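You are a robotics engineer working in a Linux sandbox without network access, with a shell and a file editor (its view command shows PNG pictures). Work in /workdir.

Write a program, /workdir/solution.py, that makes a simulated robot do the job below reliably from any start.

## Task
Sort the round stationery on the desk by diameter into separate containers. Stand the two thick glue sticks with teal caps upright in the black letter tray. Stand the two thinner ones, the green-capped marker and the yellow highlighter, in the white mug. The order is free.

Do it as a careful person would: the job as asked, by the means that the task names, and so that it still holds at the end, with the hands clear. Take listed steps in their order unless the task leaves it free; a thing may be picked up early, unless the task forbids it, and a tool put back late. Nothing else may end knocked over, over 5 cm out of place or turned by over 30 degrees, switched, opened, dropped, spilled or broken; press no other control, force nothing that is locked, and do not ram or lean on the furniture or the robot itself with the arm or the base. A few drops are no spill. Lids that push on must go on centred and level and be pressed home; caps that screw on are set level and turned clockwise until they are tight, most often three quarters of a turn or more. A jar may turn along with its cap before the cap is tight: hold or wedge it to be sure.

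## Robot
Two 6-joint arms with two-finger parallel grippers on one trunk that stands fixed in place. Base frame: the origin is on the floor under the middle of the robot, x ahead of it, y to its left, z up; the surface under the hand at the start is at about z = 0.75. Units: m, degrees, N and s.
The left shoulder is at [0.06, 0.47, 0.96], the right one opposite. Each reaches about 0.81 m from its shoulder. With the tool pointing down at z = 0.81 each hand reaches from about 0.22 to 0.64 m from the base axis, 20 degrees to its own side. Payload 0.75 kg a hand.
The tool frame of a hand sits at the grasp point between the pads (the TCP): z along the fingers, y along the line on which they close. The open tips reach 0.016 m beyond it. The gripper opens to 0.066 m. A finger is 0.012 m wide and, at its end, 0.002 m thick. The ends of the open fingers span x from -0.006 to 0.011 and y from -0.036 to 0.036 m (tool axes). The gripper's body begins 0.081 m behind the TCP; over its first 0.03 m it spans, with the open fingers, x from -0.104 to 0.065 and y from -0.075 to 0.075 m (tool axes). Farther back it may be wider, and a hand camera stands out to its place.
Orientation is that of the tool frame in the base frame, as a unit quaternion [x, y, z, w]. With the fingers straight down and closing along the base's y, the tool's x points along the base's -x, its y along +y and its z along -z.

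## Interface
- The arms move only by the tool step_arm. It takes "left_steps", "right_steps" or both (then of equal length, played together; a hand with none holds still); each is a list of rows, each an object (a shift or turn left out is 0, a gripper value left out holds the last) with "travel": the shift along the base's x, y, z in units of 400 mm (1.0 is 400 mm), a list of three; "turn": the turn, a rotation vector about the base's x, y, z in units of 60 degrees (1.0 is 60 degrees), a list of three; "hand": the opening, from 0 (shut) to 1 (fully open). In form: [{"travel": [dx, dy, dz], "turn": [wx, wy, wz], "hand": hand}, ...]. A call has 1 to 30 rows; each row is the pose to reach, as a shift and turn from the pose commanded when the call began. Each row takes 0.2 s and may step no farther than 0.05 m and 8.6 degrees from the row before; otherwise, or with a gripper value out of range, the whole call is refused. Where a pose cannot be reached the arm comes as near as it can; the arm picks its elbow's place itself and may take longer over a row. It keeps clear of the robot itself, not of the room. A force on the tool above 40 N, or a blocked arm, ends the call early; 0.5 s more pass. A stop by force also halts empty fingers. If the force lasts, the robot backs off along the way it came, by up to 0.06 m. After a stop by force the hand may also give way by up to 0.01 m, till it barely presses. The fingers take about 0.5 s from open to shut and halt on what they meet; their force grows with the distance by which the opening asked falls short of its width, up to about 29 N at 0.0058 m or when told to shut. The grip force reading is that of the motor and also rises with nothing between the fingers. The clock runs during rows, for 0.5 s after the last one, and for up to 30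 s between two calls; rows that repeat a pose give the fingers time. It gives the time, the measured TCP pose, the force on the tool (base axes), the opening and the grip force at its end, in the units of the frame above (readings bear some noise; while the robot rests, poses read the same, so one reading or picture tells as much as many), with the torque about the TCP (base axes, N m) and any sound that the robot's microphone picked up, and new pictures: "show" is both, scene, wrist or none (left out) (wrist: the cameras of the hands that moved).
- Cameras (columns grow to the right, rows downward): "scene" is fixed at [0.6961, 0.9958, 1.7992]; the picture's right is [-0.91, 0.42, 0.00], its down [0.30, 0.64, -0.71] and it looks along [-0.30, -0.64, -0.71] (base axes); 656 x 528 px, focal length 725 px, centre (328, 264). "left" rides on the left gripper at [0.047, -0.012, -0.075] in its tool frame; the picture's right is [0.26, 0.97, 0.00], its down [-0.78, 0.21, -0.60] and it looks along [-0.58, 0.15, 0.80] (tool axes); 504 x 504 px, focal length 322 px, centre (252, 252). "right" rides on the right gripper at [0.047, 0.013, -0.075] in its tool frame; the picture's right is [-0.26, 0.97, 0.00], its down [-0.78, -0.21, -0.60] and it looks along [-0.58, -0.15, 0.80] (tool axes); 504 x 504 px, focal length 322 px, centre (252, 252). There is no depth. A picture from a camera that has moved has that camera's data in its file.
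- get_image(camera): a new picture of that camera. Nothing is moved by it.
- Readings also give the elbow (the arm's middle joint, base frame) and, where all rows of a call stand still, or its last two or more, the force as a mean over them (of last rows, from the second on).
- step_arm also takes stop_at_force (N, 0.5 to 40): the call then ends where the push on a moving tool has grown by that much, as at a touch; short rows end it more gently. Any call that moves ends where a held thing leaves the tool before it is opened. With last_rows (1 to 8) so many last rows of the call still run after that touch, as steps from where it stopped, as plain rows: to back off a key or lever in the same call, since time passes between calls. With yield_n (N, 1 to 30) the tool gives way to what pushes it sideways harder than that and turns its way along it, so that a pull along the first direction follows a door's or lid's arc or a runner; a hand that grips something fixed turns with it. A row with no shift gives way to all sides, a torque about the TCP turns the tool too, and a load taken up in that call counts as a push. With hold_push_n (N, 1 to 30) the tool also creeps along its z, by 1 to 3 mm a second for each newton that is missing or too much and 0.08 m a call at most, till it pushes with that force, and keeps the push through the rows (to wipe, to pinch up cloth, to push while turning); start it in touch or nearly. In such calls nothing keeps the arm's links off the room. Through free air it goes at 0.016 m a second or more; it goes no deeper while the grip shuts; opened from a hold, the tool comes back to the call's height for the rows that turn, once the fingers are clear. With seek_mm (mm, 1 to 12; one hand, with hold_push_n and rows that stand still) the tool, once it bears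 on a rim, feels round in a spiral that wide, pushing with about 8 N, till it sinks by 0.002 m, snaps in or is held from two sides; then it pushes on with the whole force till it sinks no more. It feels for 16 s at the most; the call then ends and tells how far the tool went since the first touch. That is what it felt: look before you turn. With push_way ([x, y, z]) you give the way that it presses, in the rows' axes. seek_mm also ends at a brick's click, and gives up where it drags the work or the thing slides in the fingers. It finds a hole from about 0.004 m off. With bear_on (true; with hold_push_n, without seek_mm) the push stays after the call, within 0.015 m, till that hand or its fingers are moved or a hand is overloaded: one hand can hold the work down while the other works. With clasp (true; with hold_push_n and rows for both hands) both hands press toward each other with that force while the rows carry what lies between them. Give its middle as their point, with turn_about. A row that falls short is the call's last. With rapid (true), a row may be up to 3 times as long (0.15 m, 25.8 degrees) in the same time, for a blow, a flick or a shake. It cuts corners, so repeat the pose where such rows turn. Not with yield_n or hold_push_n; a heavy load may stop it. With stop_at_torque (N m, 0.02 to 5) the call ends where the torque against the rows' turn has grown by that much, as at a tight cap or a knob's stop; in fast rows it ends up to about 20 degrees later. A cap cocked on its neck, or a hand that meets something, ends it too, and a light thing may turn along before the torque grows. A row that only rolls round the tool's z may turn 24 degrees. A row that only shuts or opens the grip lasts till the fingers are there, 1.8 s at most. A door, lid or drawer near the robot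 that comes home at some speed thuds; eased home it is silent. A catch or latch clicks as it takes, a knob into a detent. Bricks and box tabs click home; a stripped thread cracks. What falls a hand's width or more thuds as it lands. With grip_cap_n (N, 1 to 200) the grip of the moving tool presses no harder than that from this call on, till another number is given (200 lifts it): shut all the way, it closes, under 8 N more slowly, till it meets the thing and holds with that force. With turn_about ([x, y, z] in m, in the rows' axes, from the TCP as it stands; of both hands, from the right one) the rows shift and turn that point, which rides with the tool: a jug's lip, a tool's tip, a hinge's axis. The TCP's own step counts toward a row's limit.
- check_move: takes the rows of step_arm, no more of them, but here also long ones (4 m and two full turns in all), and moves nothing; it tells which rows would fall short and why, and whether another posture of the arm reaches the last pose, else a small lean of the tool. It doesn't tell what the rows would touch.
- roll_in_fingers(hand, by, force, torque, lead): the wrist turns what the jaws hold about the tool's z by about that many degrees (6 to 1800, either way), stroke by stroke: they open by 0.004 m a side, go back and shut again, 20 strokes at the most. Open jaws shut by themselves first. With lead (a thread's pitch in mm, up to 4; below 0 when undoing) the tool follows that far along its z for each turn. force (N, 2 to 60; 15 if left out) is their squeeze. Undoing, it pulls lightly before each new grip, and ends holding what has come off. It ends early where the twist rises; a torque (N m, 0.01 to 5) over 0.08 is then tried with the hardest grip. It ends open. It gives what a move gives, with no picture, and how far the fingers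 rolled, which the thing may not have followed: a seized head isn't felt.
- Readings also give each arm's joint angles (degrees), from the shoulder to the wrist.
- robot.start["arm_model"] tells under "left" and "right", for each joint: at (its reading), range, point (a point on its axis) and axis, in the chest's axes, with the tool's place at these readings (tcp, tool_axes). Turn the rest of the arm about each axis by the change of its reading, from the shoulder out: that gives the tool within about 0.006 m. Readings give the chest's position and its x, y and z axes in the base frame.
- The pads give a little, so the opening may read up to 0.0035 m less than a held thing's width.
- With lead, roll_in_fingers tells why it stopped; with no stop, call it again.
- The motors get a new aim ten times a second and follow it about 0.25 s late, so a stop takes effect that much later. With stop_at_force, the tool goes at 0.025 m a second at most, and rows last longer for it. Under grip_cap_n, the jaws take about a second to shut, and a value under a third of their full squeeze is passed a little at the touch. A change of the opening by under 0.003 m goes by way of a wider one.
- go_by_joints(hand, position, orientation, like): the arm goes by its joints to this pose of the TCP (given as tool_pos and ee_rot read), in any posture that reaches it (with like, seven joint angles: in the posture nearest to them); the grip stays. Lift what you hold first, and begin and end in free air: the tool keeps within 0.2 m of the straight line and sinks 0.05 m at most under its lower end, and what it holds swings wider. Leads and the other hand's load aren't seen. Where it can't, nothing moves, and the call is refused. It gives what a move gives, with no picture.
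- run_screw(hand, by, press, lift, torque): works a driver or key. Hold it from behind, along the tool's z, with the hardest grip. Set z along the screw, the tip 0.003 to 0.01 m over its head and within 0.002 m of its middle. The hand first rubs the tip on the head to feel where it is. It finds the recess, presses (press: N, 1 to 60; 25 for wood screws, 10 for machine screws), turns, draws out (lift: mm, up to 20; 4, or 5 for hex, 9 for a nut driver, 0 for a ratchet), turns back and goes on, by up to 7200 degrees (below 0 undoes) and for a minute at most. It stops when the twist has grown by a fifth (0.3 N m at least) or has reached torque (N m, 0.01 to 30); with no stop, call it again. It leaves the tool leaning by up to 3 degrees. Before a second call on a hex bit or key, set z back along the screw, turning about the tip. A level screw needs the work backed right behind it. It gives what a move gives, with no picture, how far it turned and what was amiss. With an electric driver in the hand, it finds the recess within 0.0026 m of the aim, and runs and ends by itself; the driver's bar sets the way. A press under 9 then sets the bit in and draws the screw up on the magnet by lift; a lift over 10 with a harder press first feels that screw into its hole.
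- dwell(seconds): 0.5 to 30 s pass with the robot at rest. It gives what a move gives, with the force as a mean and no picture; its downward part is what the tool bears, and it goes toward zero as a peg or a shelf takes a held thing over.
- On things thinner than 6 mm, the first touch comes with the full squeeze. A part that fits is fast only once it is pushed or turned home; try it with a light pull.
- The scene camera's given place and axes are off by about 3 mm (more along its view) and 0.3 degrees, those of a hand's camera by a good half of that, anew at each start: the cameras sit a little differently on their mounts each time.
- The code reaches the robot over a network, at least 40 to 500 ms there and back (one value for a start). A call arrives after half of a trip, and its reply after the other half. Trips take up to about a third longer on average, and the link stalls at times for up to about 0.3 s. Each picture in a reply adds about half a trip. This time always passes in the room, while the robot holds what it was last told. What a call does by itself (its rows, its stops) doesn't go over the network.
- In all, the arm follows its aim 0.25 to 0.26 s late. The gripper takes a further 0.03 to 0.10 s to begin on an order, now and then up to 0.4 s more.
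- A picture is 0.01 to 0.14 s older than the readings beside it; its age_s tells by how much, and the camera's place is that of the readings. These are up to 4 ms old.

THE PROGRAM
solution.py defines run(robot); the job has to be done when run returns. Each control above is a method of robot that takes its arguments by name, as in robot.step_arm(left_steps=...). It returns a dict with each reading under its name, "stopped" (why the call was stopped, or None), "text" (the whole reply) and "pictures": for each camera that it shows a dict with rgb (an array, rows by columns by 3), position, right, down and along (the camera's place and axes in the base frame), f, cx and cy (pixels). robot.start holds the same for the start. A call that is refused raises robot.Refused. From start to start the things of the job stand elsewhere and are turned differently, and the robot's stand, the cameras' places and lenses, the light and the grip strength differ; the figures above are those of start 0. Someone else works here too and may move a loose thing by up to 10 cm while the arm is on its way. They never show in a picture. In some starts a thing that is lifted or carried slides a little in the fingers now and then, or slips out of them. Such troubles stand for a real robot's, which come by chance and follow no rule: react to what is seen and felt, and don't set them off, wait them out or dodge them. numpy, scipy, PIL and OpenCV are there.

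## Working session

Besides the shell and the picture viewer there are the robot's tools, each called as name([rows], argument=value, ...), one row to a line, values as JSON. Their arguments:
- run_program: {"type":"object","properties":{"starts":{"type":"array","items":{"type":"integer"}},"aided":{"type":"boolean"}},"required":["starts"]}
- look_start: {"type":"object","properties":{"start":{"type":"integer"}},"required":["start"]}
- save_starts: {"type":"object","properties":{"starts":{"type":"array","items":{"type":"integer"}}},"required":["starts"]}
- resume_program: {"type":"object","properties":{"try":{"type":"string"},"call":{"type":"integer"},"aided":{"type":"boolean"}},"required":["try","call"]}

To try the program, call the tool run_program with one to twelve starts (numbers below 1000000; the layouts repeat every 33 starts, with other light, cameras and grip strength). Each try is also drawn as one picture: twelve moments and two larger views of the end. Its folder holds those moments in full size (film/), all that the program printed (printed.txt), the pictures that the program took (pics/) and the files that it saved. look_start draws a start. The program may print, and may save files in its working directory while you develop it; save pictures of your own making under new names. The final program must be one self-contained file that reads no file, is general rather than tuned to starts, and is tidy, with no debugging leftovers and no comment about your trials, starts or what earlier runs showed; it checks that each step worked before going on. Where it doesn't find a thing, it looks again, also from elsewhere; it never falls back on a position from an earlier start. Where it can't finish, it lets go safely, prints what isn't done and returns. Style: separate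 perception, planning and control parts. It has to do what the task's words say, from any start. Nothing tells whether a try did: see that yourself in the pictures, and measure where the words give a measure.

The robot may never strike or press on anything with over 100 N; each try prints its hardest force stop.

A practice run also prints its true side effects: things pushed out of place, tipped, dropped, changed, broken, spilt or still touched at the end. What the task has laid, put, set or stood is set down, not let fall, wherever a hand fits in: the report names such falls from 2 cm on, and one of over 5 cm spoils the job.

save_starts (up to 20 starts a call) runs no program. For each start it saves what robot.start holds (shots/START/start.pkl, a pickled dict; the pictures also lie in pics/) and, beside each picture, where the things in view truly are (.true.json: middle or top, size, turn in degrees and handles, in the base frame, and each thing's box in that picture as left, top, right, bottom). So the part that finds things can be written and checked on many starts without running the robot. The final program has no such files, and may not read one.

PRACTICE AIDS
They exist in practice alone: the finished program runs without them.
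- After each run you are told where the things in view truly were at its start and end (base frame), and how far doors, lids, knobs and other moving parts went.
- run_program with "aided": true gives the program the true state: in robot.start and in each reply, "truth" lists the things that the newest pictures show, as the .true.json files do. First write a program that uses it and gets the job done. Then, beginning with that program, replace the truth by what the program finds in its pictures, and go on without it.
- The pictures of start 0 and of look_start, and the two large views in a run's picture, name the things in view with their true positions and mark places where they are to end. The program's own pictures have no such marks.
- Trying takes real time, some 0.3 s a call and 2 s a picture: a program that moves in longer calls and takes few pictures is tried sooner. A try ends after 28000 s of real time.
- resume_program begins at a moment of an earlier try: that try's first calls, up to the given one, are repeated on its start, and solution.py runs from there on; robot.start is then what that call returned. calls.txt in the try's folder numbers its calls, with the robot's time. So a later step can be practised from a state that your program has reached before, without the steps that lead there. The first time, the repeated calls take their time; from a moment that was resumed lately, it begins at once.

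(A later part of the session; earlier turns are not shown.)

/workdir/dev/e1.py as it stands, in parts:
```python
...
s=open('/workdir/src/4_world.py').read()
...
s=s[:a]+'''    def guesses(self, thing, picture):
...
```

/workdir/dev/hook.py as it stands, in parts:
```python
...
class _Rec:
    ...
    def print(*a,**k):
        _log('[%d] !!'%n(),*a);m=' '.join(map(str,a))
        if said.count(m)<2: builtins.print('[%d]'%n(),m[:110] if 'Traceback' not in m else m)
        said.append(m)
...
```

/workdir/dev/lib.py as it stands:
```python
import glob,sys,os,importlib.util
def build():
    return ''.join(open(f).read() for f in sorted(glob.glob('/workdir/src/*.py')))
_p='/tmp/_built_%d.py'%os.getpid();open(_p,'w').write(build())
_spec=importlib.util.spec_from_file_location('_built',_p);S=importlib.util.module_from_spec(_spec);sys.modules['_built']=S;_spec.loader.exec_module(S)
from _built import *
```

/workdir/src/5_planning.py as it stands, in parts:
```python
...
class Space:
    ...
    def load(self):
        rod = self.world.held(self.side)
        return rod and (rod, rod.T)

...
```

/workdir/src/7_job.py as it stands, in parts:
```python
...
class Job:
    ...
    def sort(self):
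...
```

View /workdir/runs/017_start101/film.png

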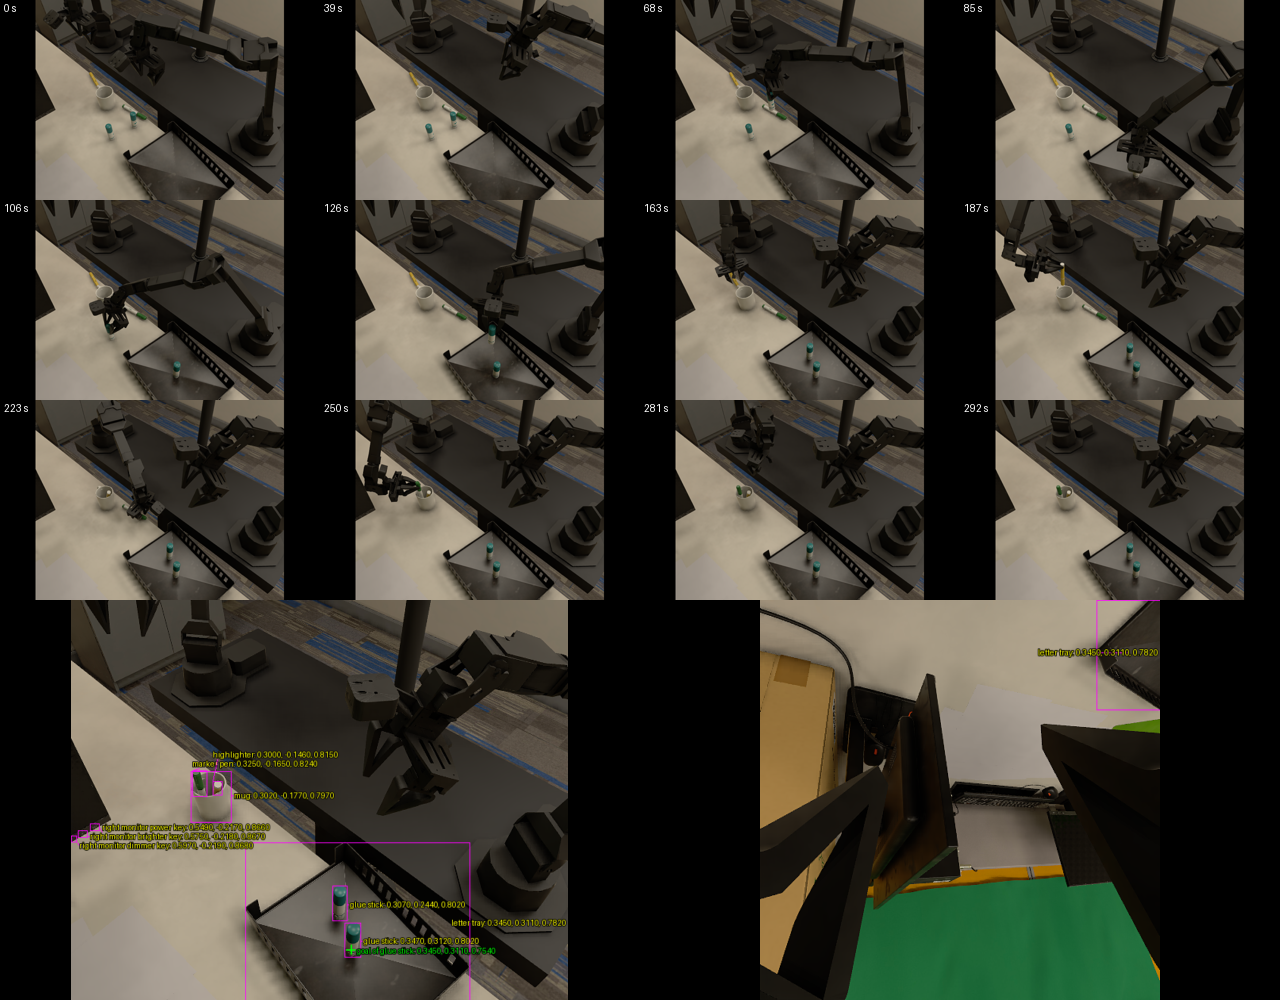

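```bash
cd /workdir && cat mk.sh && cat dev/hook.py && cat dev/tr.py && cp solution.py old/solution_final_017.py
```

```text
cd /workdir; cat src/*.py > solution.py; [ "$1" = final ] || cat dev/hook.py >> solution.py; python3 -m py_compile solution.py && wc -l solution.py


# ---- development harness
import pickle, time, traceback, builtins
_NAMES={'mug':'mug','marker':'marker pen','highlighter':'highlighter','first glue stick':'glue stick','second glue stick':'glue stick','letter tray':'tray','monitor':'right monitor power key'}
_LINES=[]
def _log(*a): _LINES.append(' '.join(str(x) for x in a))
def _pack(r,k):
    if not isinstance(r,dict): return r
    r=dict(r)
    if r.get('pictures'):
        pickle.dump({c:{**p,'rgb':cv2.imencode('.png',np.ascontiguousarray(p['rgb']))[1].tobytes()} for c,p in r['pictures'].items()},open('look_%03d.pkl'%k,'wb'))
        r['pictures']=k
    return r
class _Rec:
    def __init__(s,robot): s.r=robot;s.start=robot.start;s.Refused=robot.Refused;s.log=[('start',{},_pack(robot.start,0))]
    def __getattr__(s,n):
        def f(**k):
            try: r=getattr(s.r,n)(**k)
            except s.Refused as e: s.log.append((n,k,str(e)));raise
            s.log.append((n,k,_pack(r,len(s.log))));return r
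        return f
def _short(w,r):
    out=[]
    for t in w.things:
        tag=t.name[:3]+('@' if t.hand else ':')
        if t.T is None: out.append(tag+'-');continue
        E=w.where(t);c=[]
        for x in r.get('truth',[]):
            if x['name']==_NAMES[t.name]:
                p=np.array(x.get('centre',x.get('top')),float)
                if t is w.mug: p=p-.019*heading(x['yaw']*DEG)-.0475*UP
                if t is w.tray: p=p-.004*UP
                if t is w.monitor: p=p+[-.04,.002,-.116]
                c.append(E[:3,3]-p)
        if t in w.sticks and len(c)==1 and norm(c[0])>.03: c=[]
        e='%.0f,%.0f,%.0f'%tuple(min(c,key=norm)/MM+0) if c else '(%.0f,%.0f,%.0f)'%tuple(E[:3,3]/MM)
        a=np.degrees(np.arccos(np.clip(E[2,2],-1,1)))
        out.append(tag+e.replace('-0','0')+''.join(sorted(c[0].upper() for c in t.witnesses))+('^%d'%a if isinstance(t.shape,Rod) and 3<a and abs(a-90*(not t.shape.stripes))>3 else ''))
    return ' '.join(out)
def _instrument(n):
    global print
    said=[]
    def print(*a,**k):
        _log('[%d] !!'%n(),*a);m=' '.join(map(str,a))
        if said.count(m)<2: builtins.print('[%d]'%n(),m[:110] if 'Traceback' not in m else m)
        said.append(m)
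    ob=World.observe
    def observe(w,r):
        t=time.process_time();ob(w,r);_log(' [%d] look %.0fs'%(n(),time.process_time()-t),_short(w,r))
    World.observe=observe
    gl=Arm.glide
    def glide(a,goal,*x,**y):
        k=n();gl(a,goal,*x,**y);m=twist_between(a.world.tool(a.side),goal)
        _log(' [%d] glide x%d miss %s %.1fdeg'%(n(),n()-k,(m[3:]/MM).round(1),norm(m[:3])/DEG))
    Arm.glide=glide
    ap=Job.approach
    def approach(j,m):
        T=m.anchor.T@m.goal@(inv(m.rod.T) if m.rod.hand else np.eye(4))
        _log('[%d] %s %s %s cost %.1f tilt %.0f q %s route %d open %.0f at %s'%(n(),'SET' if m.rod.hand else 'PICK',m.rod.name,m.side,m.cost,np.degrees(np.arccos(np.clip(-T[2,2],-1,1))*-np.sign(T[2,0])),np.degrees(m.posture).round().astype(int),len(m.route),m.opening/MM,(T[:3,3]/MM).round().astype(int)),'in '+m.anchor.name,'LEEWAY'*bool(m.leeway))
        def held():
            if m.rod.hand: _log('   held',(m.rod.T[:3,3]/MM).round(1),'%.1f'%np.degrees(np.arctan2(m.rod.T[0,2],m.rod.T[2,2])),'width %.1f'%(j.world.openings[m.side]/MM))
        held();ap(j,m);held()
    Job.approach=approach
    sl=Imprint.slide
    def slide(s,*a):
        r=sl(s,*a)
        if r: print('SLID %.1fdeg'%np.degrees(np.arctan2(r[0][0,2],r[0][2,2])),((r[0]@np.r_[s.PADS,1])[:3]-s.PADS).round(4)/MM)
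        return r
    Imprint.slide=slide
    pv=Planner.plan_view
    def plan_view(p,side,point,tried):
        r=pv(p,side,point,tried);_log('[%d] VIEW'%n(),side,(point/MM).round(),r[0] is not None);return r
    Planner.plan_view=plan_view
_run=run
def run(robot):
    rec=_Rec(robot);_instrument(lambda:len(rec.log)-1)
    try: _run(rec)
    except Exception: print(traceback.format_exc())
    finally: pickle.dump(rec.log,open('log.pkl','wb'));open('trace.txt','w').write('\n'.join(_LINES)+'\n')
from lib import *
from util import *
def true_things(th,keyxy=None):
    out=[]
    for t in th:
        n=t['name'];y=t.get('yaw',0)*DEG
        if n=='glue stick' and t['tilt']<20: out.append((n,GLUE_STICK,pose(p=[*t['centre'][:2],t['foot_top_z'][0]+.0485])))
        if n=='marker pen': out.append((n,MARKER,pose(lying(y),[*t['centre'][:2],.759])))
        if n=='highlighter': out.append((n,HIGHLIGHTER,pose(lying(y),[*t['centre'][:2],.7583])))
        if n=='mug': out.append((n,Mug(),pose(turn(2,y),np.r_[t['centre'][:2],.75]-.019*heading(y))))
        if n=='tray': out.append((n,Tray(),pose(turn(2,y),[*t['top'][:2],.75])))
    if keyxy is not None: out.append(('monitor',Monitor(),pose(turn(2,-3.4*DEG),[keyxy[0]-.04,keyxy[1]+.002,.75])))
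    return out
def toolpose(r,side): return pose(Rotation.from_quat(r[side+'_ee_rot']).as_matrix(),r[side+'_tool_pos'])
def joints(r,side): return np.radians(np.delete(r[side+'_joint angles'],2))
def draw(im,pic,shape,T,hidden=None,k=2):
    o=Outline(pic,shape,T,hidden);off,f,seen=o.measure(2)
    for p,a,b,c in zip(o.pixels,off,f,seen):
        cv2.circle(im,tuple(np.round(((p+.5)*k-.5)*16).astype(int)),18,(0,255,0) if b else (255,0,0) if c else (90,90,255),-1,cv2.LINE_AA,4)
NAMES={'mug':'mug','marker':'marker pen','highlighter':'highlighter','first glue stick':'glue stick','second glue stick':'glue stick','letter tray':'tray','monitor':'monitor'}
def errors(w,TH):
    out={}
    for t in w.things:
        c=[T for n,sh,T in TH if n==NAMES[t.name]]
        if t.T is None: out[t.name]=None;continue
        if not c: out[t.name]=(np.zeros(3),0);continue
        E=w.where(t);T=min(c,key=lambda T:norm(T[:3,3]-E[:3,3]))
        a=np.degrees(np.arccos(np.clip(E[:3,2]@T[:3,2] if t.shape.is_round else abs(E[:3,0]@T[:3,0]),-1,1)))
        out[t.name]=((E[:3,3]-T[:3,3])/MM,a)
    return out
def short(w,TH):
    e=errors(w,TH)
    return ' '.join('%s:%s'%(t.name[:3],'-' if e[t.name] is None else '%.0f,%.0f,%.0f/%.0f%s#%d'%(*e[t.name][0],e[t.name][1],''.join(c[0].upper() for c in t.witnesses),0)) for t in w.things)
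def overlay(w,reply,k=1,cams=('scene','left','right'),gamma=.8):
    ims=[]
    for c in cams:
        if c not in reply['pictures']: continue
        d=reply['pictures'][c];pic=Picture(c,d);w.aim(pic)
        pic.blank_robot([w.arm_balls(o) for o in SIDES if o!=c],(w.told[c],w.openings[c]) if c in SIDES else None)
        im=cv2.resize((255*(np.asarray(d['rgb'])/255.)**gamma).astype('u1'),None,fx=k,fy=k,interpolation=cv2.INTER_CUBIC)
        for t in w.things:
            if t.T is not None: draw(im,pic,t.shape,w.where(t),w.hiding(t),k)
        ims.append(im)
    return ims
def trace(w,names):
    f=w.follow
    def follow(t,pics):
        T=w.where(t);m=f(t,pics)
        if t.name in names: print('   ',t.name,(T[:3,3]/MM).round(),T[:3,2].round(2),'->',(w.where(t)[:3,3]/MM).round(),[(p.camera,x.shown,x.missed) for p,x in zip(pics,m)])
        return m
    w.follow=follow
```

View /workdir/runs/017_start106/film.png

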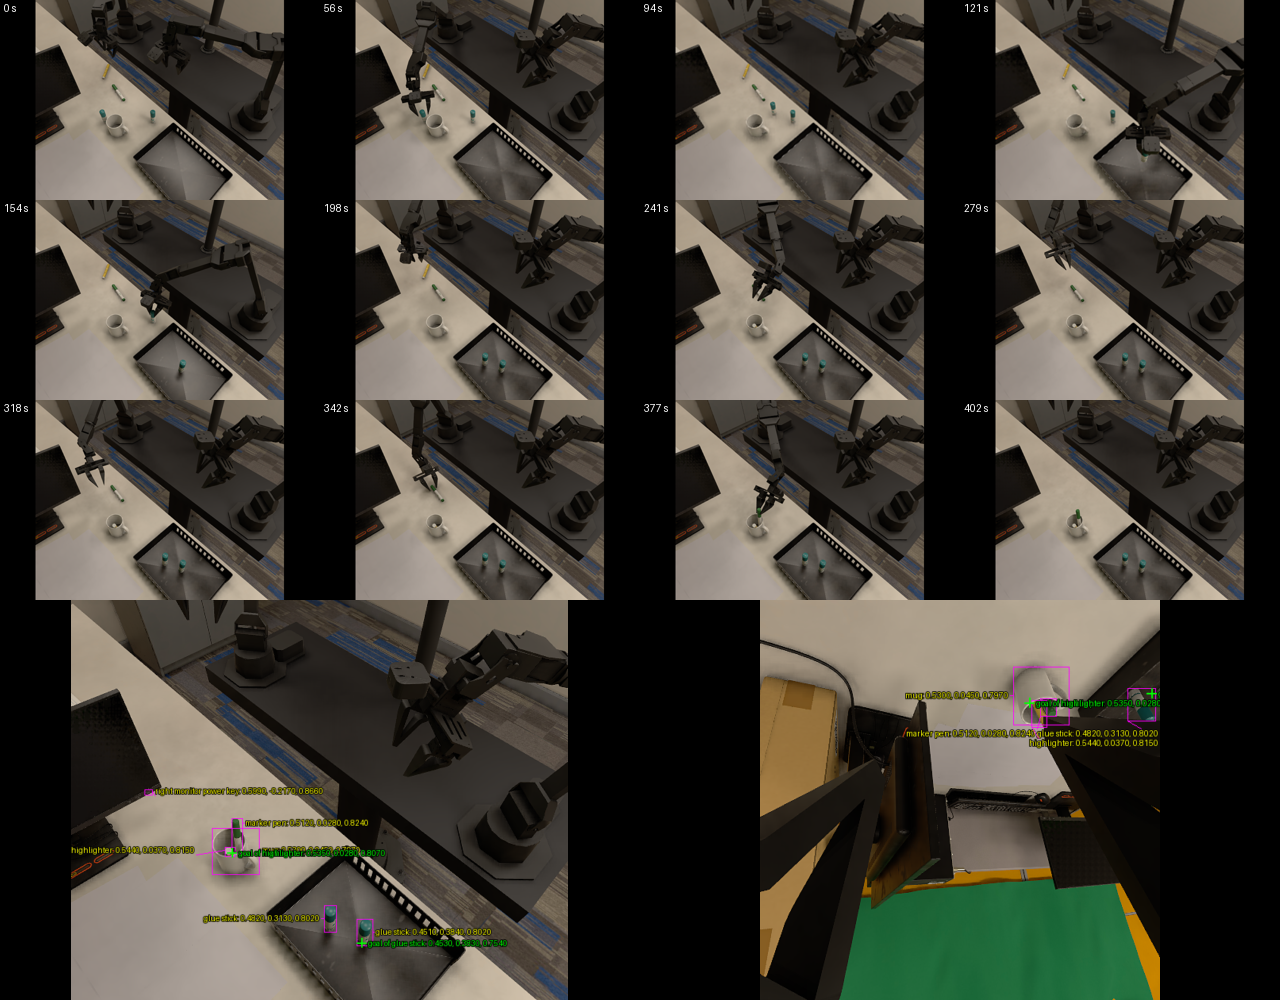

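```bash
cd /workdir && cat > dev/stops.py <<'E'
import pickle,glob,sys,numpy as np
for pat in sys.argv[1:]:
  for d in sorted(glob.glob('runs/%s_start*'%pat),key=lambda s:int(s.split('start')[1])):
    try: L=pickle.load(open(d+'/log.pkl','rb'))
    except Exception as e: continue
    top=[]
    for i,(n,k,r) in enumerate(L):
        if not isinstance(r,dict): continue
        f=max(np.linalg.norm(r[s+'_contact_force']) for s in('left','right'))
        top.append((f,i))
        if r.get('stopped'):
            print(d,i,n,r['stopped'],str(k)[:200]);print(r['text'][:400])
    top.sort(reverse=True)
    print(d,' '.join('%.0f@%d'%t for t in top[:4]))
E
python3 dev/stops.py 012 013 014 015; bash mk.sh
```

```text
runs/012_start1 25@13 25@15 24@10 23@9
runs/012_start2 73 step_arm stopped in row 1 (right hand): the held thing left the tool; the commanded pose is now the measured one {'left_steps': [{}], 'right_steps': [{}], 'show': 'both'}
time: 186.2
left_tool_pos: [0.3081, 0.2939, 1.1903]
left_ee_rot: [0.245, 0.934, -0.1, 0.241]
left_contact_force: [4.7, -2.7, 9.5]
left_mean force: [2.11, -1.45, 1.49]
left_moment: [0.26, 0.41, -0.01]
left_width: 0.0658
left_grasp_force: 0.1
left_joint angles: [34.5, -25.7, 0.0, 94.8, 1.3, 80.7, 5.2]
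left_elbow: [-0.0015, 0.5113, 1.2544]
right_tool_pos: [0.2873, -0.4481, 0.9119]
right_ee_rot: [-0.6
runs/012_start2 26@87 26@86 24@88 23@89
runs/012_start3 24@48 23@49 22@11 21@13
runs/012_start7 24@90 23@32 22@118 22@119
runs/013_start0 33@58 31@59 20@86 19@112
runs/013_start4 26@84 22@85 22@11 22@94
runs/013_start5 69 step_arm stopped in row 9 (right hand): the held thing left the tool; the commanded pose is now the measured one {'right_steps': [{'travel': [0.0104862765400969, 0.008613363054605638, 0.06333272893437769], 'turn': [0.015730329350081486, -0.02604377528145805, -0.00730118186836201]}, {'travel': [0.0269547052498786
time: 163.0
left_tool_pos: [0.3106, 0.2915, 1.1944]
left_ee_rot: [0.268, 0.924, -0.101, 0.254]
left_contact_force: [3.2, -4.3, 6.1]
left_moment: [0.14, 0.1, 0.06]
left_width: 0.066
left_grasp_force: 0.0
left_joint angles: [34.2, -25.8, 0.0, 94.6, 1.9, 79.6, 2.0]
left_elbow: [-0.0029, 0.5116, 1.2539]
right_tool_pos: [0.3799, -0.3342, 0.8377]
right_ee_rot: [0.907, 0.417, -0.052, 0.036]
right_contact
runs/013_start5 27@79 26@35 26@80 25@36
runs/013_start6 26@88 26@78 25@77 21@31
runs/013_start8 28@116 27@82 27@117 26@93
runs/013_start9 22@11 22@14 21@9 21@15
runs/013_start10 32@16 25@11 24@42 23@12
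runs/013_start11 25@70 24@35 23@39 22@33
runs/013_start12 28@91 26@92 24@90 22@100
runs/013_start13 23@33 20@30 20@17 19@40
runs/013_start14 26@80 26@74 22@75 22@115
runs/013_start15 23@34 22@35 22@89 21@7
runs/014_start16 31@24 28@49 28@18 27@100
runs/014_start17 28@18 27@19 27@45 26@46
runs/014_start18 23@86 22@87 20@83 20@73
runs/014_start19 23@93 23@49 22@104 21@42
runs/014_start20 78 step_arm stopped in row 9 (right hand): the held thing left the tool; the commanded pose is now the measured one {'right_steps': [{'travel': [0.017904245482980863, 0.0105851286932062, 0.08254662600622992], 'turn': [0.02163937728850168, -0.02860461449020337, 0.0015705372948902124]}, {'travel': [0.0171129435015529
time: 196.4
left_tool_pos: [0.3079, 0.3024, 1.1904]
left_ee_rot: [0.278, 0.927, -0.06, 0.246]
left_contact_force: [-1.6, 0.2, -1.7]
left_moment: [0.06, -0.1, 0.05]
left_width: 0.0661
left_grasp_force: 0.1
left_joint angles: [35.9, -25.9, 0.0, 94.7, -2.7, 82.1, 2.1]
left_elbow: [-0.005, 0.5139, 1.2565]
right_tool_pos: [0.5105, -0.1296, 0.8308]
right_ee_rot: [-0.266, 0.963, -0.03, 0.021]
right_conta
runs/014_start20 28@92 28@70 26@81 26@71
runs/014_start21 28@42 28@43 28@44 28@48
runs/014_start22 24@60 24@61 24@50 24@17
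runs/014_start23 22@86 21@63 21@67 21@68
runs/014_start24 24@19 22@17 21@72 21@26
runs/014_start25 23@83 23@21 23@75 22@108
runs/014_start26 18@44 17@97 17@98 17@91
runs/014_start39 26@95 26@104 24@94 23@106
runs/015_start27 30@134 29@135 22@137 22@120
runs/015_start28 24@18 24@70 22@26 22@38
runs/015_start29 23@119 22@34 22@114 22@35
runs/015_start30 29@32 27@33 26@125 25@36
runs/015_start31 120 step_arm stopped in row 10 (right hand): the held thing left the tool; the commanded pose is now the measured one {'right_steps': [{'travel': [0.0007843749422128954, 0.005909499376380023, 0.039339662723663626], 'turn': [0.005399713959902781, -0.01525116810101655, 0.00528439995725647]}, {'travel': [0.0008823209545
time: 288.0
left_tool_pos: [0.3078, 0.2922, 1.1948]
left_ee_rot: [0.303, 0.913, -0.091, 0.256]
left_contact_force: [0.1, 0.3, 0.3]
left_moment: [0.02, -0.02, -0.02]
left_width: 0.0661
left_grasp_force: 0.0
left_joint angles: [34.5, -26.1, 0.0, 94.7, 1.8, 80.0, -2.1]
left_elbow: [-0.0025, 0.5149, 1.2566]
right_tool_pos: [0.2703, -0.364, 0.8472]
right_ee_rot: [0.687, -0.68, -0.177, -0.183]
right_con
runs/015_start31 28@48 28@58 25@46 25@47
runs/015_start32 25@38 23@19 23@18 22@139
1893 solution.py
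```

run_program(starts=[101,106])

```text
start 101: the program ran to its end; ended at 268 s after 115 calls; force stops 0; side effects: none; picture: runs/018_start101/film.png
truly, at the start (base frame, m): glue stick middle [0.3, 0.028, 0.798], turned -166.0 degrees; tray top [0.344, 0.312, 0.754], turned -9.0 degrees; glue stick middle [0.41, 0.002, 0.798], turned -115.0 degrees; marker pen middle [0.251, -0.028, 0.759], turned 99.0 degrees; mug middle [0.302, -0.177, 0.797], turned -100.0 degrees; highlighter middle [0.249, -0.342, 0.758], turned -106.0 degrees; right monitor power key middle [0.549, -0.217, 0.866], slid to -0.0 (shut 0.0, open 0.002); right monitor brighter key middle [0.575, -0.218, 0.867], slid to -0.0 (shut 0.0, open 0.002); right monitor dimmer key middle [0.597, -0.219, 0.868], slid to -0.0 (shut 0.0, open 0.002); letter tray middle [0.344, 0.312, 0.782], turned -9.0 degrees
truly, at the end (base frame, m): glue stick middle [0.346, 0.314, 0.802], turned -106.0 degrees; tray top [0.344, 0.312, 0.754], turned -9.0 degrees; glue stick middle [0.305, 0.247, 0.802], turned -25.0 degrees; marker pen middle [0.315, -0.142, 0.823], turned 105.0 degrees; mug middle [0.302, -0.177, 0.797], turned -100.0 degrees; highlighter middle [0.297, -0.146, 0.816], turned -79.0 degrees; right monitor power key middle [0.549, -0.217, 0.866], slid to -0.0 (shut 0.0, open 0.002); right monitor brighter key middle [0.575, -0.218, 0.867], slid to -0.0 (shut 0.0, open 0.002); right monitor dimmer key middle [0.597, -0.219, 0.868], slid to -0.0 (shut 0.0, open 0.002); letter tray middle [0.344, 0.312, 0.782], turned -9.0 degrees
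truly, parts that move: right monitor power key slides from 0 (shut) to 2 (open) mm: -0 at the start, -0 to -0 on the way, -0 at the end; right monitor brighter key slides from 0 (shut) to 2 (open) mm: -0 at the start, -0 to -0 on the way, -0 at the end; right monitor dimmer key slides from 0 (shut) to 2 (open) mm: -0 at the start, -0 to -0 on the way, -0 at the end; right monitor screen turns from 0 (shut) to 12 (open) degrees: 1.6 at the start, 1.6 to 1.6 on the way, 1.6 at the end
[115] Done: the glue sticks stand in the letter tray and the pens in the mug.

start 106: the program ran to its end; ended at 331 s after 144 calls; force stops 0; side effects: none; picture: runs/018_start106/film.png
truly, at the start (base frame, m): glue stick middle [0.37, 0.114, 0.798], turned 120.0 degrees; tray top [0.453, 0.383, 0.754], turned 180.0 degrees; glue stick middle [0.547, -0.058, 0.798], turned 71.0 degrees; marker pen middle [0.384, -0.165, 0.759], turned -99.0 degrees; mug middle [0.53, 0.045, 0.797], turned 107.0 degrees; highlighter middle [0.338, -0.357, 0.758], turned -141.0 degrees; right monitor power key middle [0.599, -0.217, 0.866], slid to -0.0 (shut 0.0, open 0.002); right monitor brighter key middle [0.625, -0.218, 0.867], slid to -0.0 (shut 0.0, open 0.002); right monitor dimmer key middle [0.647, -0.219, 0.868], slid to -0.0 (shut 0.0, open 0.002); right monitor cord middle [0.647, -0.44, 0.796]; letter tray middle [0.453, 0.383, 0.782], turned 180.0 degrees
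truly, at the end (base frame, m): glue stick middle [0.479, 0.314, 0.802], turned 175.0 degrees; tray top [0.453, 0.383, 0.754], turned 180.0 degrees; glue stick middle [0.452, 0.383, 0.802], turned -155.0 degrees; marker pen middle [0.537, 0.045, 0.822], turned 34.0 degrees; mug middle [0.53, 0.045, 0.797], turned 107.0 degrees; highlighter middle [0.549, 0.031, 0.815], turned -135.0 degrees; right monitor power key middle [0.599, -0.217, 0.866], slid to -0.0 (shut 0.0, open 0.002)
truly, parts that move: right monitor power key slides from 0 (shut) to 2 (open) mm: -0 at the start, -0 to -0 on the way, -0 at the end; right monitor brighter key slides from 0 (shut) to 2 (open) mm: -0 at the start, -0 to -0 on the way, -0 at the end; right monitor dimmer key slides from 0 (shut) to 2 (open) mm: -0 at the start, -0 to -0 on the way, -0 at the end; right monitor screen turns from 0 (shut) to 12 (open) degrees: 1.6 at the start, 1.6 to 1.6 on the way, 1.6 at the end; right mouse right button slides from 0 (shut) to 1 (open) mm: -0 at the start, -0 to -0 on the way, -0 at the end
[24] SLID -0.1deg [2.  0.  4.2]
[100] SLID -4.1deg [0.1 0.  0.3]
[115] the marker is not where it was
[144] Done: the glue sticks stand in the letter tray and the pens in the mug.
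```

```bash
cd /workdir && ls runs/017_start101/pics | grep scene.png | tr '\n' ' '; echo; cat runs/017_start101/pics/$(ls runs/017_start101/pics | grep left.json | sed -n 5p); echo; ls runs/017_start101/film; python3 dev/stops.py 018; cat runs/018_start101/trace.txt | cut -c1-200 | head -60
```

```text
000_scene.png 006_scene.png 012_scene.png 018_scene.png 020_scene.png 023_scene.png 025_scene.png 027_scene.png 030_scene.png 033_scene.png 036_scene.png 040_scene.png 044_scene.png 046_scene.png 049_scene.png 052_scene.png 054_scene.png 056_scene.png 060_scene.png 063_scene.png 067_scene.png 073_scene.png 075_scene.png 077_scene.png 079_scene.png 081_scene.png 084_scene.png 086_scene.png 088_scene.png 091_scene.png 095_scene.png 097_scene.png 099_scene.png 101_scene.png 103_scene.png 106_scene.png 108_scene.png 110_scene.png 113_scene.png 116_scene.png 119_scene.png 122_scene.png 125_scene.png 
{"position": [0.2229, 0.0487, 0.9345], "right": [0.1639, 0.9792, -0.1197], "down": [0.6417, -0.0136, 0.7668], "along": [0.7492, -0.2025, -0.6306], "f": 322.5, "cx": 252.0, "cy": 252.0, "age_s": 0.037}
00_0s.png
01_39s.png
02_68s.png
03_85s.png
04_106s.png
05_126s.png
06_163s.png
07_187s.png
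08_223s.png
09_250s.png
10_281s.png
11_292s.png
runs/018_start101 23@90 20@83 20@95 20@31
runs/018_start106 28@25 26@26 24@104 24@101
 [0] look 5s mug:(302,-163,750)S mar:(247,-32,759)S hig:(246,-348,758)S fir:(297,25,798)S sec:(408,-1,798)S let:(342,311,750)S mon:(508,-220,750)S
 [5] look 13s mug:(302,-163,750)S mar:(246,-32,759)S hig:(245,-348,758)S fir:(252,-40,762)S^89 sec:(408,-1,799)LRS let:(343,311,750)LRS mon:(508,-220,750)RS
 [10] look 2s mug:(302,-164,750)LRS mar:(246,-31,759)LRS hig:(246,-347,758)LS fir:(297,25,799)LRS sec:(408,-1,799)LRS let:(344,310,750)LRS mon:(511,-221,750)LRS
[13] PICK first glue stick left cost 0.9 tilt 15 q [ 67  24  91 -11  54  42] route 1 open 46 at [299  25 832] in first glue stick 
 [15] look 0s mug:(302,-163,750)S mar:(246,-31,759)LS hig:(246,-345,758)S fir:(297,26,799)LS sec:(408,-1,799)LRS let:(343,309,750)LRS mon:(510,-219,750)RS
 [16] glide x1 miss [-0.6 -0.8  0.4] 0.4deg
 [17] look 0s mug:(302,-163,750)S mar:(246,-31,759)LS hig:(246,-345,758)S fir:(297,26,799)LS sec:(408,-1,799)LRS let:(343,309,750)RS mon:(510,-219,750)RS
 [19] glide x2 miss [-0.8  1.4 -0.8] 0.4deg
 [20] look 0s mug:(302,-163,750)S mar:(246,-30,759) hig:(246,-344,758)S fir:(297,26,799)L sec:(408,0,799)LRS let:(343,309,750)S mon:(510,-219,750)RS
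 [22] look 1s mug:(302,-162,750)S mar:(246,-30,759) hig:(246,-344,758)S fir@(296,23,799)L sec:(408,0,799)LRS let:(343,309,750)S mon:(510,-219,750)RS
 [23] glide x1 miss [ 1.  -0.2  1.9] 0.5deg
 [24] look 1s mug:(302,-162,750)LS mar:(246,-30,759)S hig:(246,-344,758)S fir@(295,23,930)L sec:(408,0,799)RS let:(343,310,750)LRS mon:(510,-219,750)RS
[24] SET first glue stick left cost 0.4 tilt 15 q [ 37  -8 119 -15  64  73] route 1 open 44 at [347 313 835] in letter tray 
   held [13.1 -0.9 31.5] -165.4 width 23.3
 [26] look 1s mug:(302,-162,750)S mar:(247,-30,759)S hig:(246,-344,758)S fir@(344,309,932) sec:(408,0,799)RS let:(344,310,750)LRS mon:(510,-219,750)RS
 [28] glide x2 miss [-0.7 -1.5  0.3] 0.6deg
 [29] look 1s mug:(302,-162,750)S mar:(247,-30,759)S hig:(246,-344,758)S fir@(345,311,827)L sec:(408,0,799)RS let:(344,310,750)RS mon:(510,-219,750)RS
 [31] glide x2 miss [-0.7 -0.3 -2.2] 0.4deg
 [32] look 1s mug:(302,-162,750)S mar:(247,-30,759)S hig:(246,-344,758)S fir@(345,310,804)L sec:(408,0,799)RS let:(344,310,750)RS mon:(510,-219,750)RS
   held [13.2 -0.7 31.5] -165.4 width 23.3
 [34] glide x1 miss [ 0.4  2.  -3.1] 0.1deg
 [35] look 0s mug:(302,-162,750)S mar:(247,-30,759)S hig:(247,-344,758)S fir:(344,312,803)LS sec:(408,0,799)RS let:(344,309,750)RS mon:(510,-219,750)RS
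[36] PICK second glue stick left cost 2.0 tilt 23 q [ 58  31  78 -14  51  35] route 1 open 46 at [409  -1 832] in second glue stick 
 [38] look 0s mug:(302,-162,750) mar:(247,-30,759)S hig:(247,-343,758)S fir:(344,312,803)S sec:(408,0,799)LRS let:(344,309,750)S mon:(510,-219,750)RS
 [39] glide x1 miss [-1.2  1.1  0.9] 0.3deg
 [40] look 0s mug:(302,-162,750)S mar:(247,-30,759)S hig:(247,-343,758)S fir:(344,312,803)S sec:(408,0,799)LRS let:(344,309,750)S mon:(510,-219,750)RS
 [41] glide x1 miss [-0.2 -0.8 -1.5] 0.3deg
 [42] look 0s mug:(302,-162,750)S mar:(247,-30,759)S hig:(247,-343,758)S fir:(344,312,803)S sec:(408,0,799)L let:(344,309,750)S mon:(510,-219,750)RS
 [44] look 1s mug:(302,-162,750)S mar:(247,-30,759)S hig:(247,-343,758)S fir:(344,312,803)S sec@(408,-1,799)L let:(344,309,750)S mon:(510,-219,750)RS
 [45] glide x1 miss [ 1.  -2.5  3.3] 0.8deg
 [46] look 1s mug:(302,-162,750) mar:(247,-30,759)S hig:(247,-343,758)S fir:(344,312,803)S sec@(408,2,930)L let:(344,309,750)RS mon:(510,-219,750)RS
[46] SET second glue stick left cost 1.7 tilt 22 q [ 54   2 108 -20  80 119] route 1 open 44 at [305 247 836] in letter tray 
   held [15.4 -0.4 31.5] -158.3 width 23.1
 [48] look 1s mug:(302,-162,750)S mar:(247,-30,759)S hig:(247,-343,758)S fir:(344,312,803)S sec@(303,246,933)L let:(344,310,750)LRS mon:(510,-219,750)RS
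 [49] glide x1 miss [ 0.3 -1.1  0.3] 0.4deg
 [50] look 1s mug:(302,-162,750)S mar:(247,-30,759)S hig:(247,-343,758)S fir:(344,312,803)S sec@(303,246,826)L let:(344,310,750)RS mon:(510,-219,750)RS
 [51] glide x1 miss [ 0.4  0.7 -1.6] 0.5deg
 [52] look 1s mug:(302,-162,750)S mar:(247,-30,759)S hig:(247,-343,758)S fir:(344,312,803)S sec@(304,244,803)L let:(344,310,750)RS mon:(510,-219,750)RS
   held [15.3 -0.4 31.5] -158.3 width 23.1
 [54] glide x1 miss [ 0.2  1.1 -0.5] 0.3deg
 [55] look 0s mug:(302,-162,750)S mar:(247,-30,759)S hig:(247,-343,758)S fir:(344,312,803)LS sec:(303,245,803)LS let:(344,309,750)LRS mon:(510,-219,750)RS
[58] PICK highlighter right cost 6.7 tilt 8 q [ 46  -1 125  -4  63 154] route 1 open 39 at [ 260 -297  767] in highlighter 
 [60] look 0s mug:(301,-162,750)S mar:(247,-30,759)S hig:(246,-344,758)RS fir:(344,312,803)S sec:(303,245,803)S let:(344,309,750)LS mon:(509,-219,750)S
 [61] glide x1 miss [ 0.7  0.  -0.7] 0.4deg
 [62] look 0s mug:(301,-162,750)S mar:(247,-30,759)S hig:(245,-344,758)RS fir:(344,312,803)S sec:(303,245,803)S let:(344,309,750)LS mon:(509,-219,750)S
 [63] glide x1 miss [ 0.7  0.4 -1.1] 0.1deg
 [64] look 0s mug:(301,-162,750)S mar:(247,-30,759)S hig:(245,-344,758)RS fir:(344,312,803)S sec:(303,245,803)S let:(344,309,750)LS mon:(509,-219,750)S
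 [66] look 1s mug:(301,-162,750)S mar:(247,-30,759)S hig@(246,-345,758)R fir:(344,312,803)S sec:(303,245,803)S let:(344,309,750)LS mon:(509,-219,750)S
 [67] glide x1 miss [-1.  -1.4 -2.6] 0.7deg
 [68] look 1s mug:(301,-162,750)S mar:(247,-30,759)S hig@(247,-343,895)R fir:(344,312,803)S sec:(303,245,803)S let:(344,309,750)LS mon:(509,-219,750)S
[68] SET highlighter right cost 2.3 tilt -72 q [ 25  18 107  64  95  49] route 2 open 27 at [ 287 -168  868] in mug 
   held [-45.5  -0.6  15.3] -82.3 width 14.8
 [71] look 2s mug:(302,-162,750)RS mar:(247,-31,759)S hig@(289,-166,941)RS^169 fir:(344,312,803)S sec:(303,245,803)S let:(344,309,750)LRS mon:(509,-219,750)S
 [72] glide x1 miss [ 1.7 -0.3 -0.1] 0.3deg
 [73] look 1s mug:(301,-162,750)S mar:(247,-31,759)RS hig@(285,-167,845)RS^169 fir:(344,312,803)S sec:(303,245,803)S let:(343,309,750)LS mon:(509,-219,750)S
 [75] glide x2 miss [0.9 1.5 2.2] 0.2deg
 [76] look 1s mug:(302,-162,750)S mar:(247,-31,759)RS hig@(285,-169,818)RS^170 fir:(344,312,803)S sec:(302,245,803)S let:(343,309,750)LS mon:(509,-219,750)S
 [77] glide x1 miss [-1.8 -0.3 -1.2] 0.4deg
   held [-46.   -0.7  15. ] -82.1 width 14.8
 [79] glide x1 miss [-1.8  1.2 -0.4] 0.4deg
```

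```bash
cd /workdir && python3 - <<'E'
import json,glob,numpy as np
for d in ['runs/017_start101','runs/018_start101','runs/017_start106']:
    t=[float(l.split()[1]) for l in open(d+'/calls.txt')]
    n=[l.split()[3][0] for l in open(d+'/calls.txt')]
    print(d,' '.join('%d%s:%.1f'%(i+1,n[i] if n[i]=='g' else '',t[i]-(t[i-1] if i else 0)) for i in range(len(t))))
for d in ['runs/017_start101','runs/017_start106']:
    print(d)
    prev=None
    for f in sorted(glob.glob(d+'/pics/*_left.json')):
        k=f.split('/')[-1][:3]
        p=[np.array(json.load(open(f.replace('left',s)))['position'])*1000 for s in('left','right')]
        if prev is not None:
            dl=[a-b for a,b in zip(p,prev)]
            m=max(np.linalg.norm(x) for x in dl)
            if m<15: print(k,p[0].round(),p[1].round(),dl[0].round(1),dl[1].round(1))
        prev=p
E
```

```text
runs/017_start101 1g:8.8 2:1.2 3g:1.6 4:1.1 5:1.0 6g:20.8 7:1.2 8g:1.4 9:1.1 10:1.0 11g:6.4 12:1.2 13:1.4 14g:1.8 15:1.0 16:1.9 17:1.0 18:3.3 19:0.9 20:1.0 21:2.7 22:0.9 23:4.6 24:0.9 25:5.4 26:1.0 27:3.5 28:1.0 29:0.9 30:2.9 31:0.9 32:1.0 33:2.9 34:2.5 35:0.9 36:3.6 37g:1.8 38:1.0 39:2.0 40:0.9 41:3.2 42:1.0 43:0.9 44:7.6 45:1.0 46:4.6 47:1.0 48:5.1 49:1.0 50:3.9 51:0.9 52:1.0 53:1.0 54:3.2 55:1.0 56:1.0 57:2.3 58:1.7 59:2.7 60:0.9 61g:7.2 62:1.4 63:1.3 64g:2.9 65:1.0 66:3.1 67:0.9 68:3.4 69:1.0 70:2.2 71:1.5 72:4.7 73:0.9 74:5.5 75:3.5 76:1.0 77:4.4 78:0.9 79:3.2 80:1.0 81:2.8 82:3.8 83:0.9 84:5.4 85g:1.4 86g:1.8 87:1.0 88:4.1 89:1.0 90:3.6 91:1.0 92:2.8 93:1.0 94:5.7 95:0.9 96:6.9 97:3.6 98:0.9 99:4.4 100:0.9 101:3.5 102:1.0 103:3.6 104:3.4 105:1.0 106g:3.6 107:1.4 108:0.9 109:2.4 110g:1.3 111:0.9 112:3.6 113g:2.8 114:1.0 115:2.7 116g:1.7 117:0.9 118g:4.2 119:1.2
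runs/018_start101 1g:6.7 2:1.1 3g:1.6 4:1.2 5:1.0 6g:14.9 7:1.1 8g:1.4 9:1.2 10:1.0 11g:6.7 12:1.2 13:1.3 14g:1.9 15:1.0 16:2.0 17:0.9 18:3.5 19:0.9 20:1.0 21:2.6 22:1.0 23:4.8 24:0.9 25:5.7 26:1.0 27:3.9 28:0.9 29:1.0 30:3.2 31:1.0 32:0.9 33:3.6 34:2.2 35:0.9 36:4.0 37g:2.0 38:0.9 39:2.1 40:0.9 41:3.4 42:1.0 43:2.5 44:1.0 45:4.7 46:1.0 47:6.7 48:1.0 49:4.0 50:1.0 51:3.1 52:1.0 53:3.7 54:2.4 55:0.9 56g:7.7 57:1.3 58:1.4 59g:2.9 60:1.0 61:3.1 62:1.0 63:3.3 64:0.9 65:2.9 66:0.9 67:4.7 68:1.0 69:6.0 70:3.5 71:1.0 72:4.5 73:1.0 74:3.5 75:0.9 76:1.0 77:2.4 78:1.6 79:3.6 80:1.0 81:4.2 82g:1.5 83g:1.9 84:1.0 85:3.5 86:0.9 87:3.6 88:1.0 89:0.9 90:1.7 91:2.0 92:0.9 93:5.3 94:1.0 95:5.3 96:3.4 97:1.0 98:4.3 99:0.9 100:1.1 101:1.0 102:3.3 103:1.2 104:1.0 105:2.8 106:3.7 107:0.9 108g:3.6 109:1.3 110:1.0 111:2.0 112g:1.3 113:1.0 114g:2.2 115:1.1
runs/017_start106 1g:7.0 2:1.2 3g:1.7 4:1.1 5:0.9 6g:17.8 7:1.1 8g:1.3 9:1.2 10:0.9 11g:8.1 12:1.1 13:1.5 14g:2.1 15:0.9 16:2.3 17:0.9 18:1.0 19:3.4 20:0.9 21:2.7 22:1.0 23:4.8 24:0.9 25:4.0 26:0.9 27:3.9 28:0.9 29:0.9 30:2.7 31:0.9 32:3.5 33:2.3 34:1.0 35g:4.8 36:2.2 37:1.3 38g:2.0 39:1.0 40:1.9 41:0.9 42:3.2 43:0.9 44:2.8 45:1.0 46:4.5 47:0.9 48:6.4 49:0.9 50:3.4 51:0.9 52:2.7 53:0.9 54:3.4 55:2.1 56:0.9 57:4.6 58g:1.7 59:0.9 60:1.9 61:0.9 62:3.4 63:0.9 64:2.6 65:0.9 66:4.8 67:0.9 68:6.8 69:0.9 70:3.7 71:0.9 72:2.8 73:0.9 74:7.4 75:2.4 76:0.9 77g:6.7 78:1.3 79:1.3 80g:1.7 81:0.9 82:3.1 83:0.9 84:3.2 85:1.0 86:2.9 87:0.9 88:4.6 89:1.0 90:5.5 91:2.9 92:0.9 93:3.8 94:0.9 95:2.9 96:0.9 97:3.6 98:3.2 99:0.9 100:7.5 101g:2.0 102g:1.9 103:0.9 104:5.6 105:1.0 106:0.9 107:4.0 108:1.1 109:0.9 110:2.3 111:1.0 112:1.4 113:6.2 114:0.9 115:9.0 116:3.8 117:0.9 118:5.6 119:1.2 120:1.0 121:0.9 122:5.0 123:0.9 124:1.0 125:4.7 126:4.0 127:1.0 128:6.8 129g:3.0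 130:1.0 131:5.7 132:0.9 133:1.1 134:4.4 135:0.9 136:1.0 137:3.2 138:1.0 139:5.8 140:0.9 141:8.8 142:6.8 143:0.9 144:4.9 145:0.9 146:0.9 147:4.5 148:0.9 149:0.9 150:4.6 151:3.2 152:0.9 153g:4.7 154g:2.2 155:2.1 156:0.9
runs/017_start101
025 [234.  43. 893.] [ 241. -326. 1231.] [0.5 1.3 0.1] [-0.4 -0.1  0.1]
052 [329.   6. 872.] [ 240. -327. 1232.] [-0.2  0.8 -2.2] [-0.1 -0.1  0.2]
079 [ 237.  324. 1232.] [ 287. -243.  839.] [-0.1  0.1  0. ] [0.5 0.4 0.5]
101 [ 237.  325. 1232.] [230. -28. 840.] [-0.2  0.2  0.1] [-0.4 -0.5 -0.7]
runs/017_start106
025 [ 238.  332. 1234.] [ 497. -123.  875.] [-0.2  0.2  0.3] [0.  1.1 0.2]
050 [352.  48. 885.] [ 234. -332. 1230.] [ 2.  -1.   0.5] [0. 0. 0.]
071 [301.  84. 884.] [ 234. -332. 1230.] [ 0.1  0.3 -0.5] [0.1 0.  0. ]
095 [ 238.  330. 1228.] [ 334. -347.  849.] [-0.3 -0.1  0. ] [ 0.3 -1.1 -1.3]
120 [ 237.  332. 1229.] [ 356. -297.  789.] [ 0.1  0.  -0.2] [-1.8  0.9  0.6]
146 [ 237.  332. 1228.] [ 369. -293.  801.] [0. 0. 0.] [ 0.6  2.6 -0.5]
```

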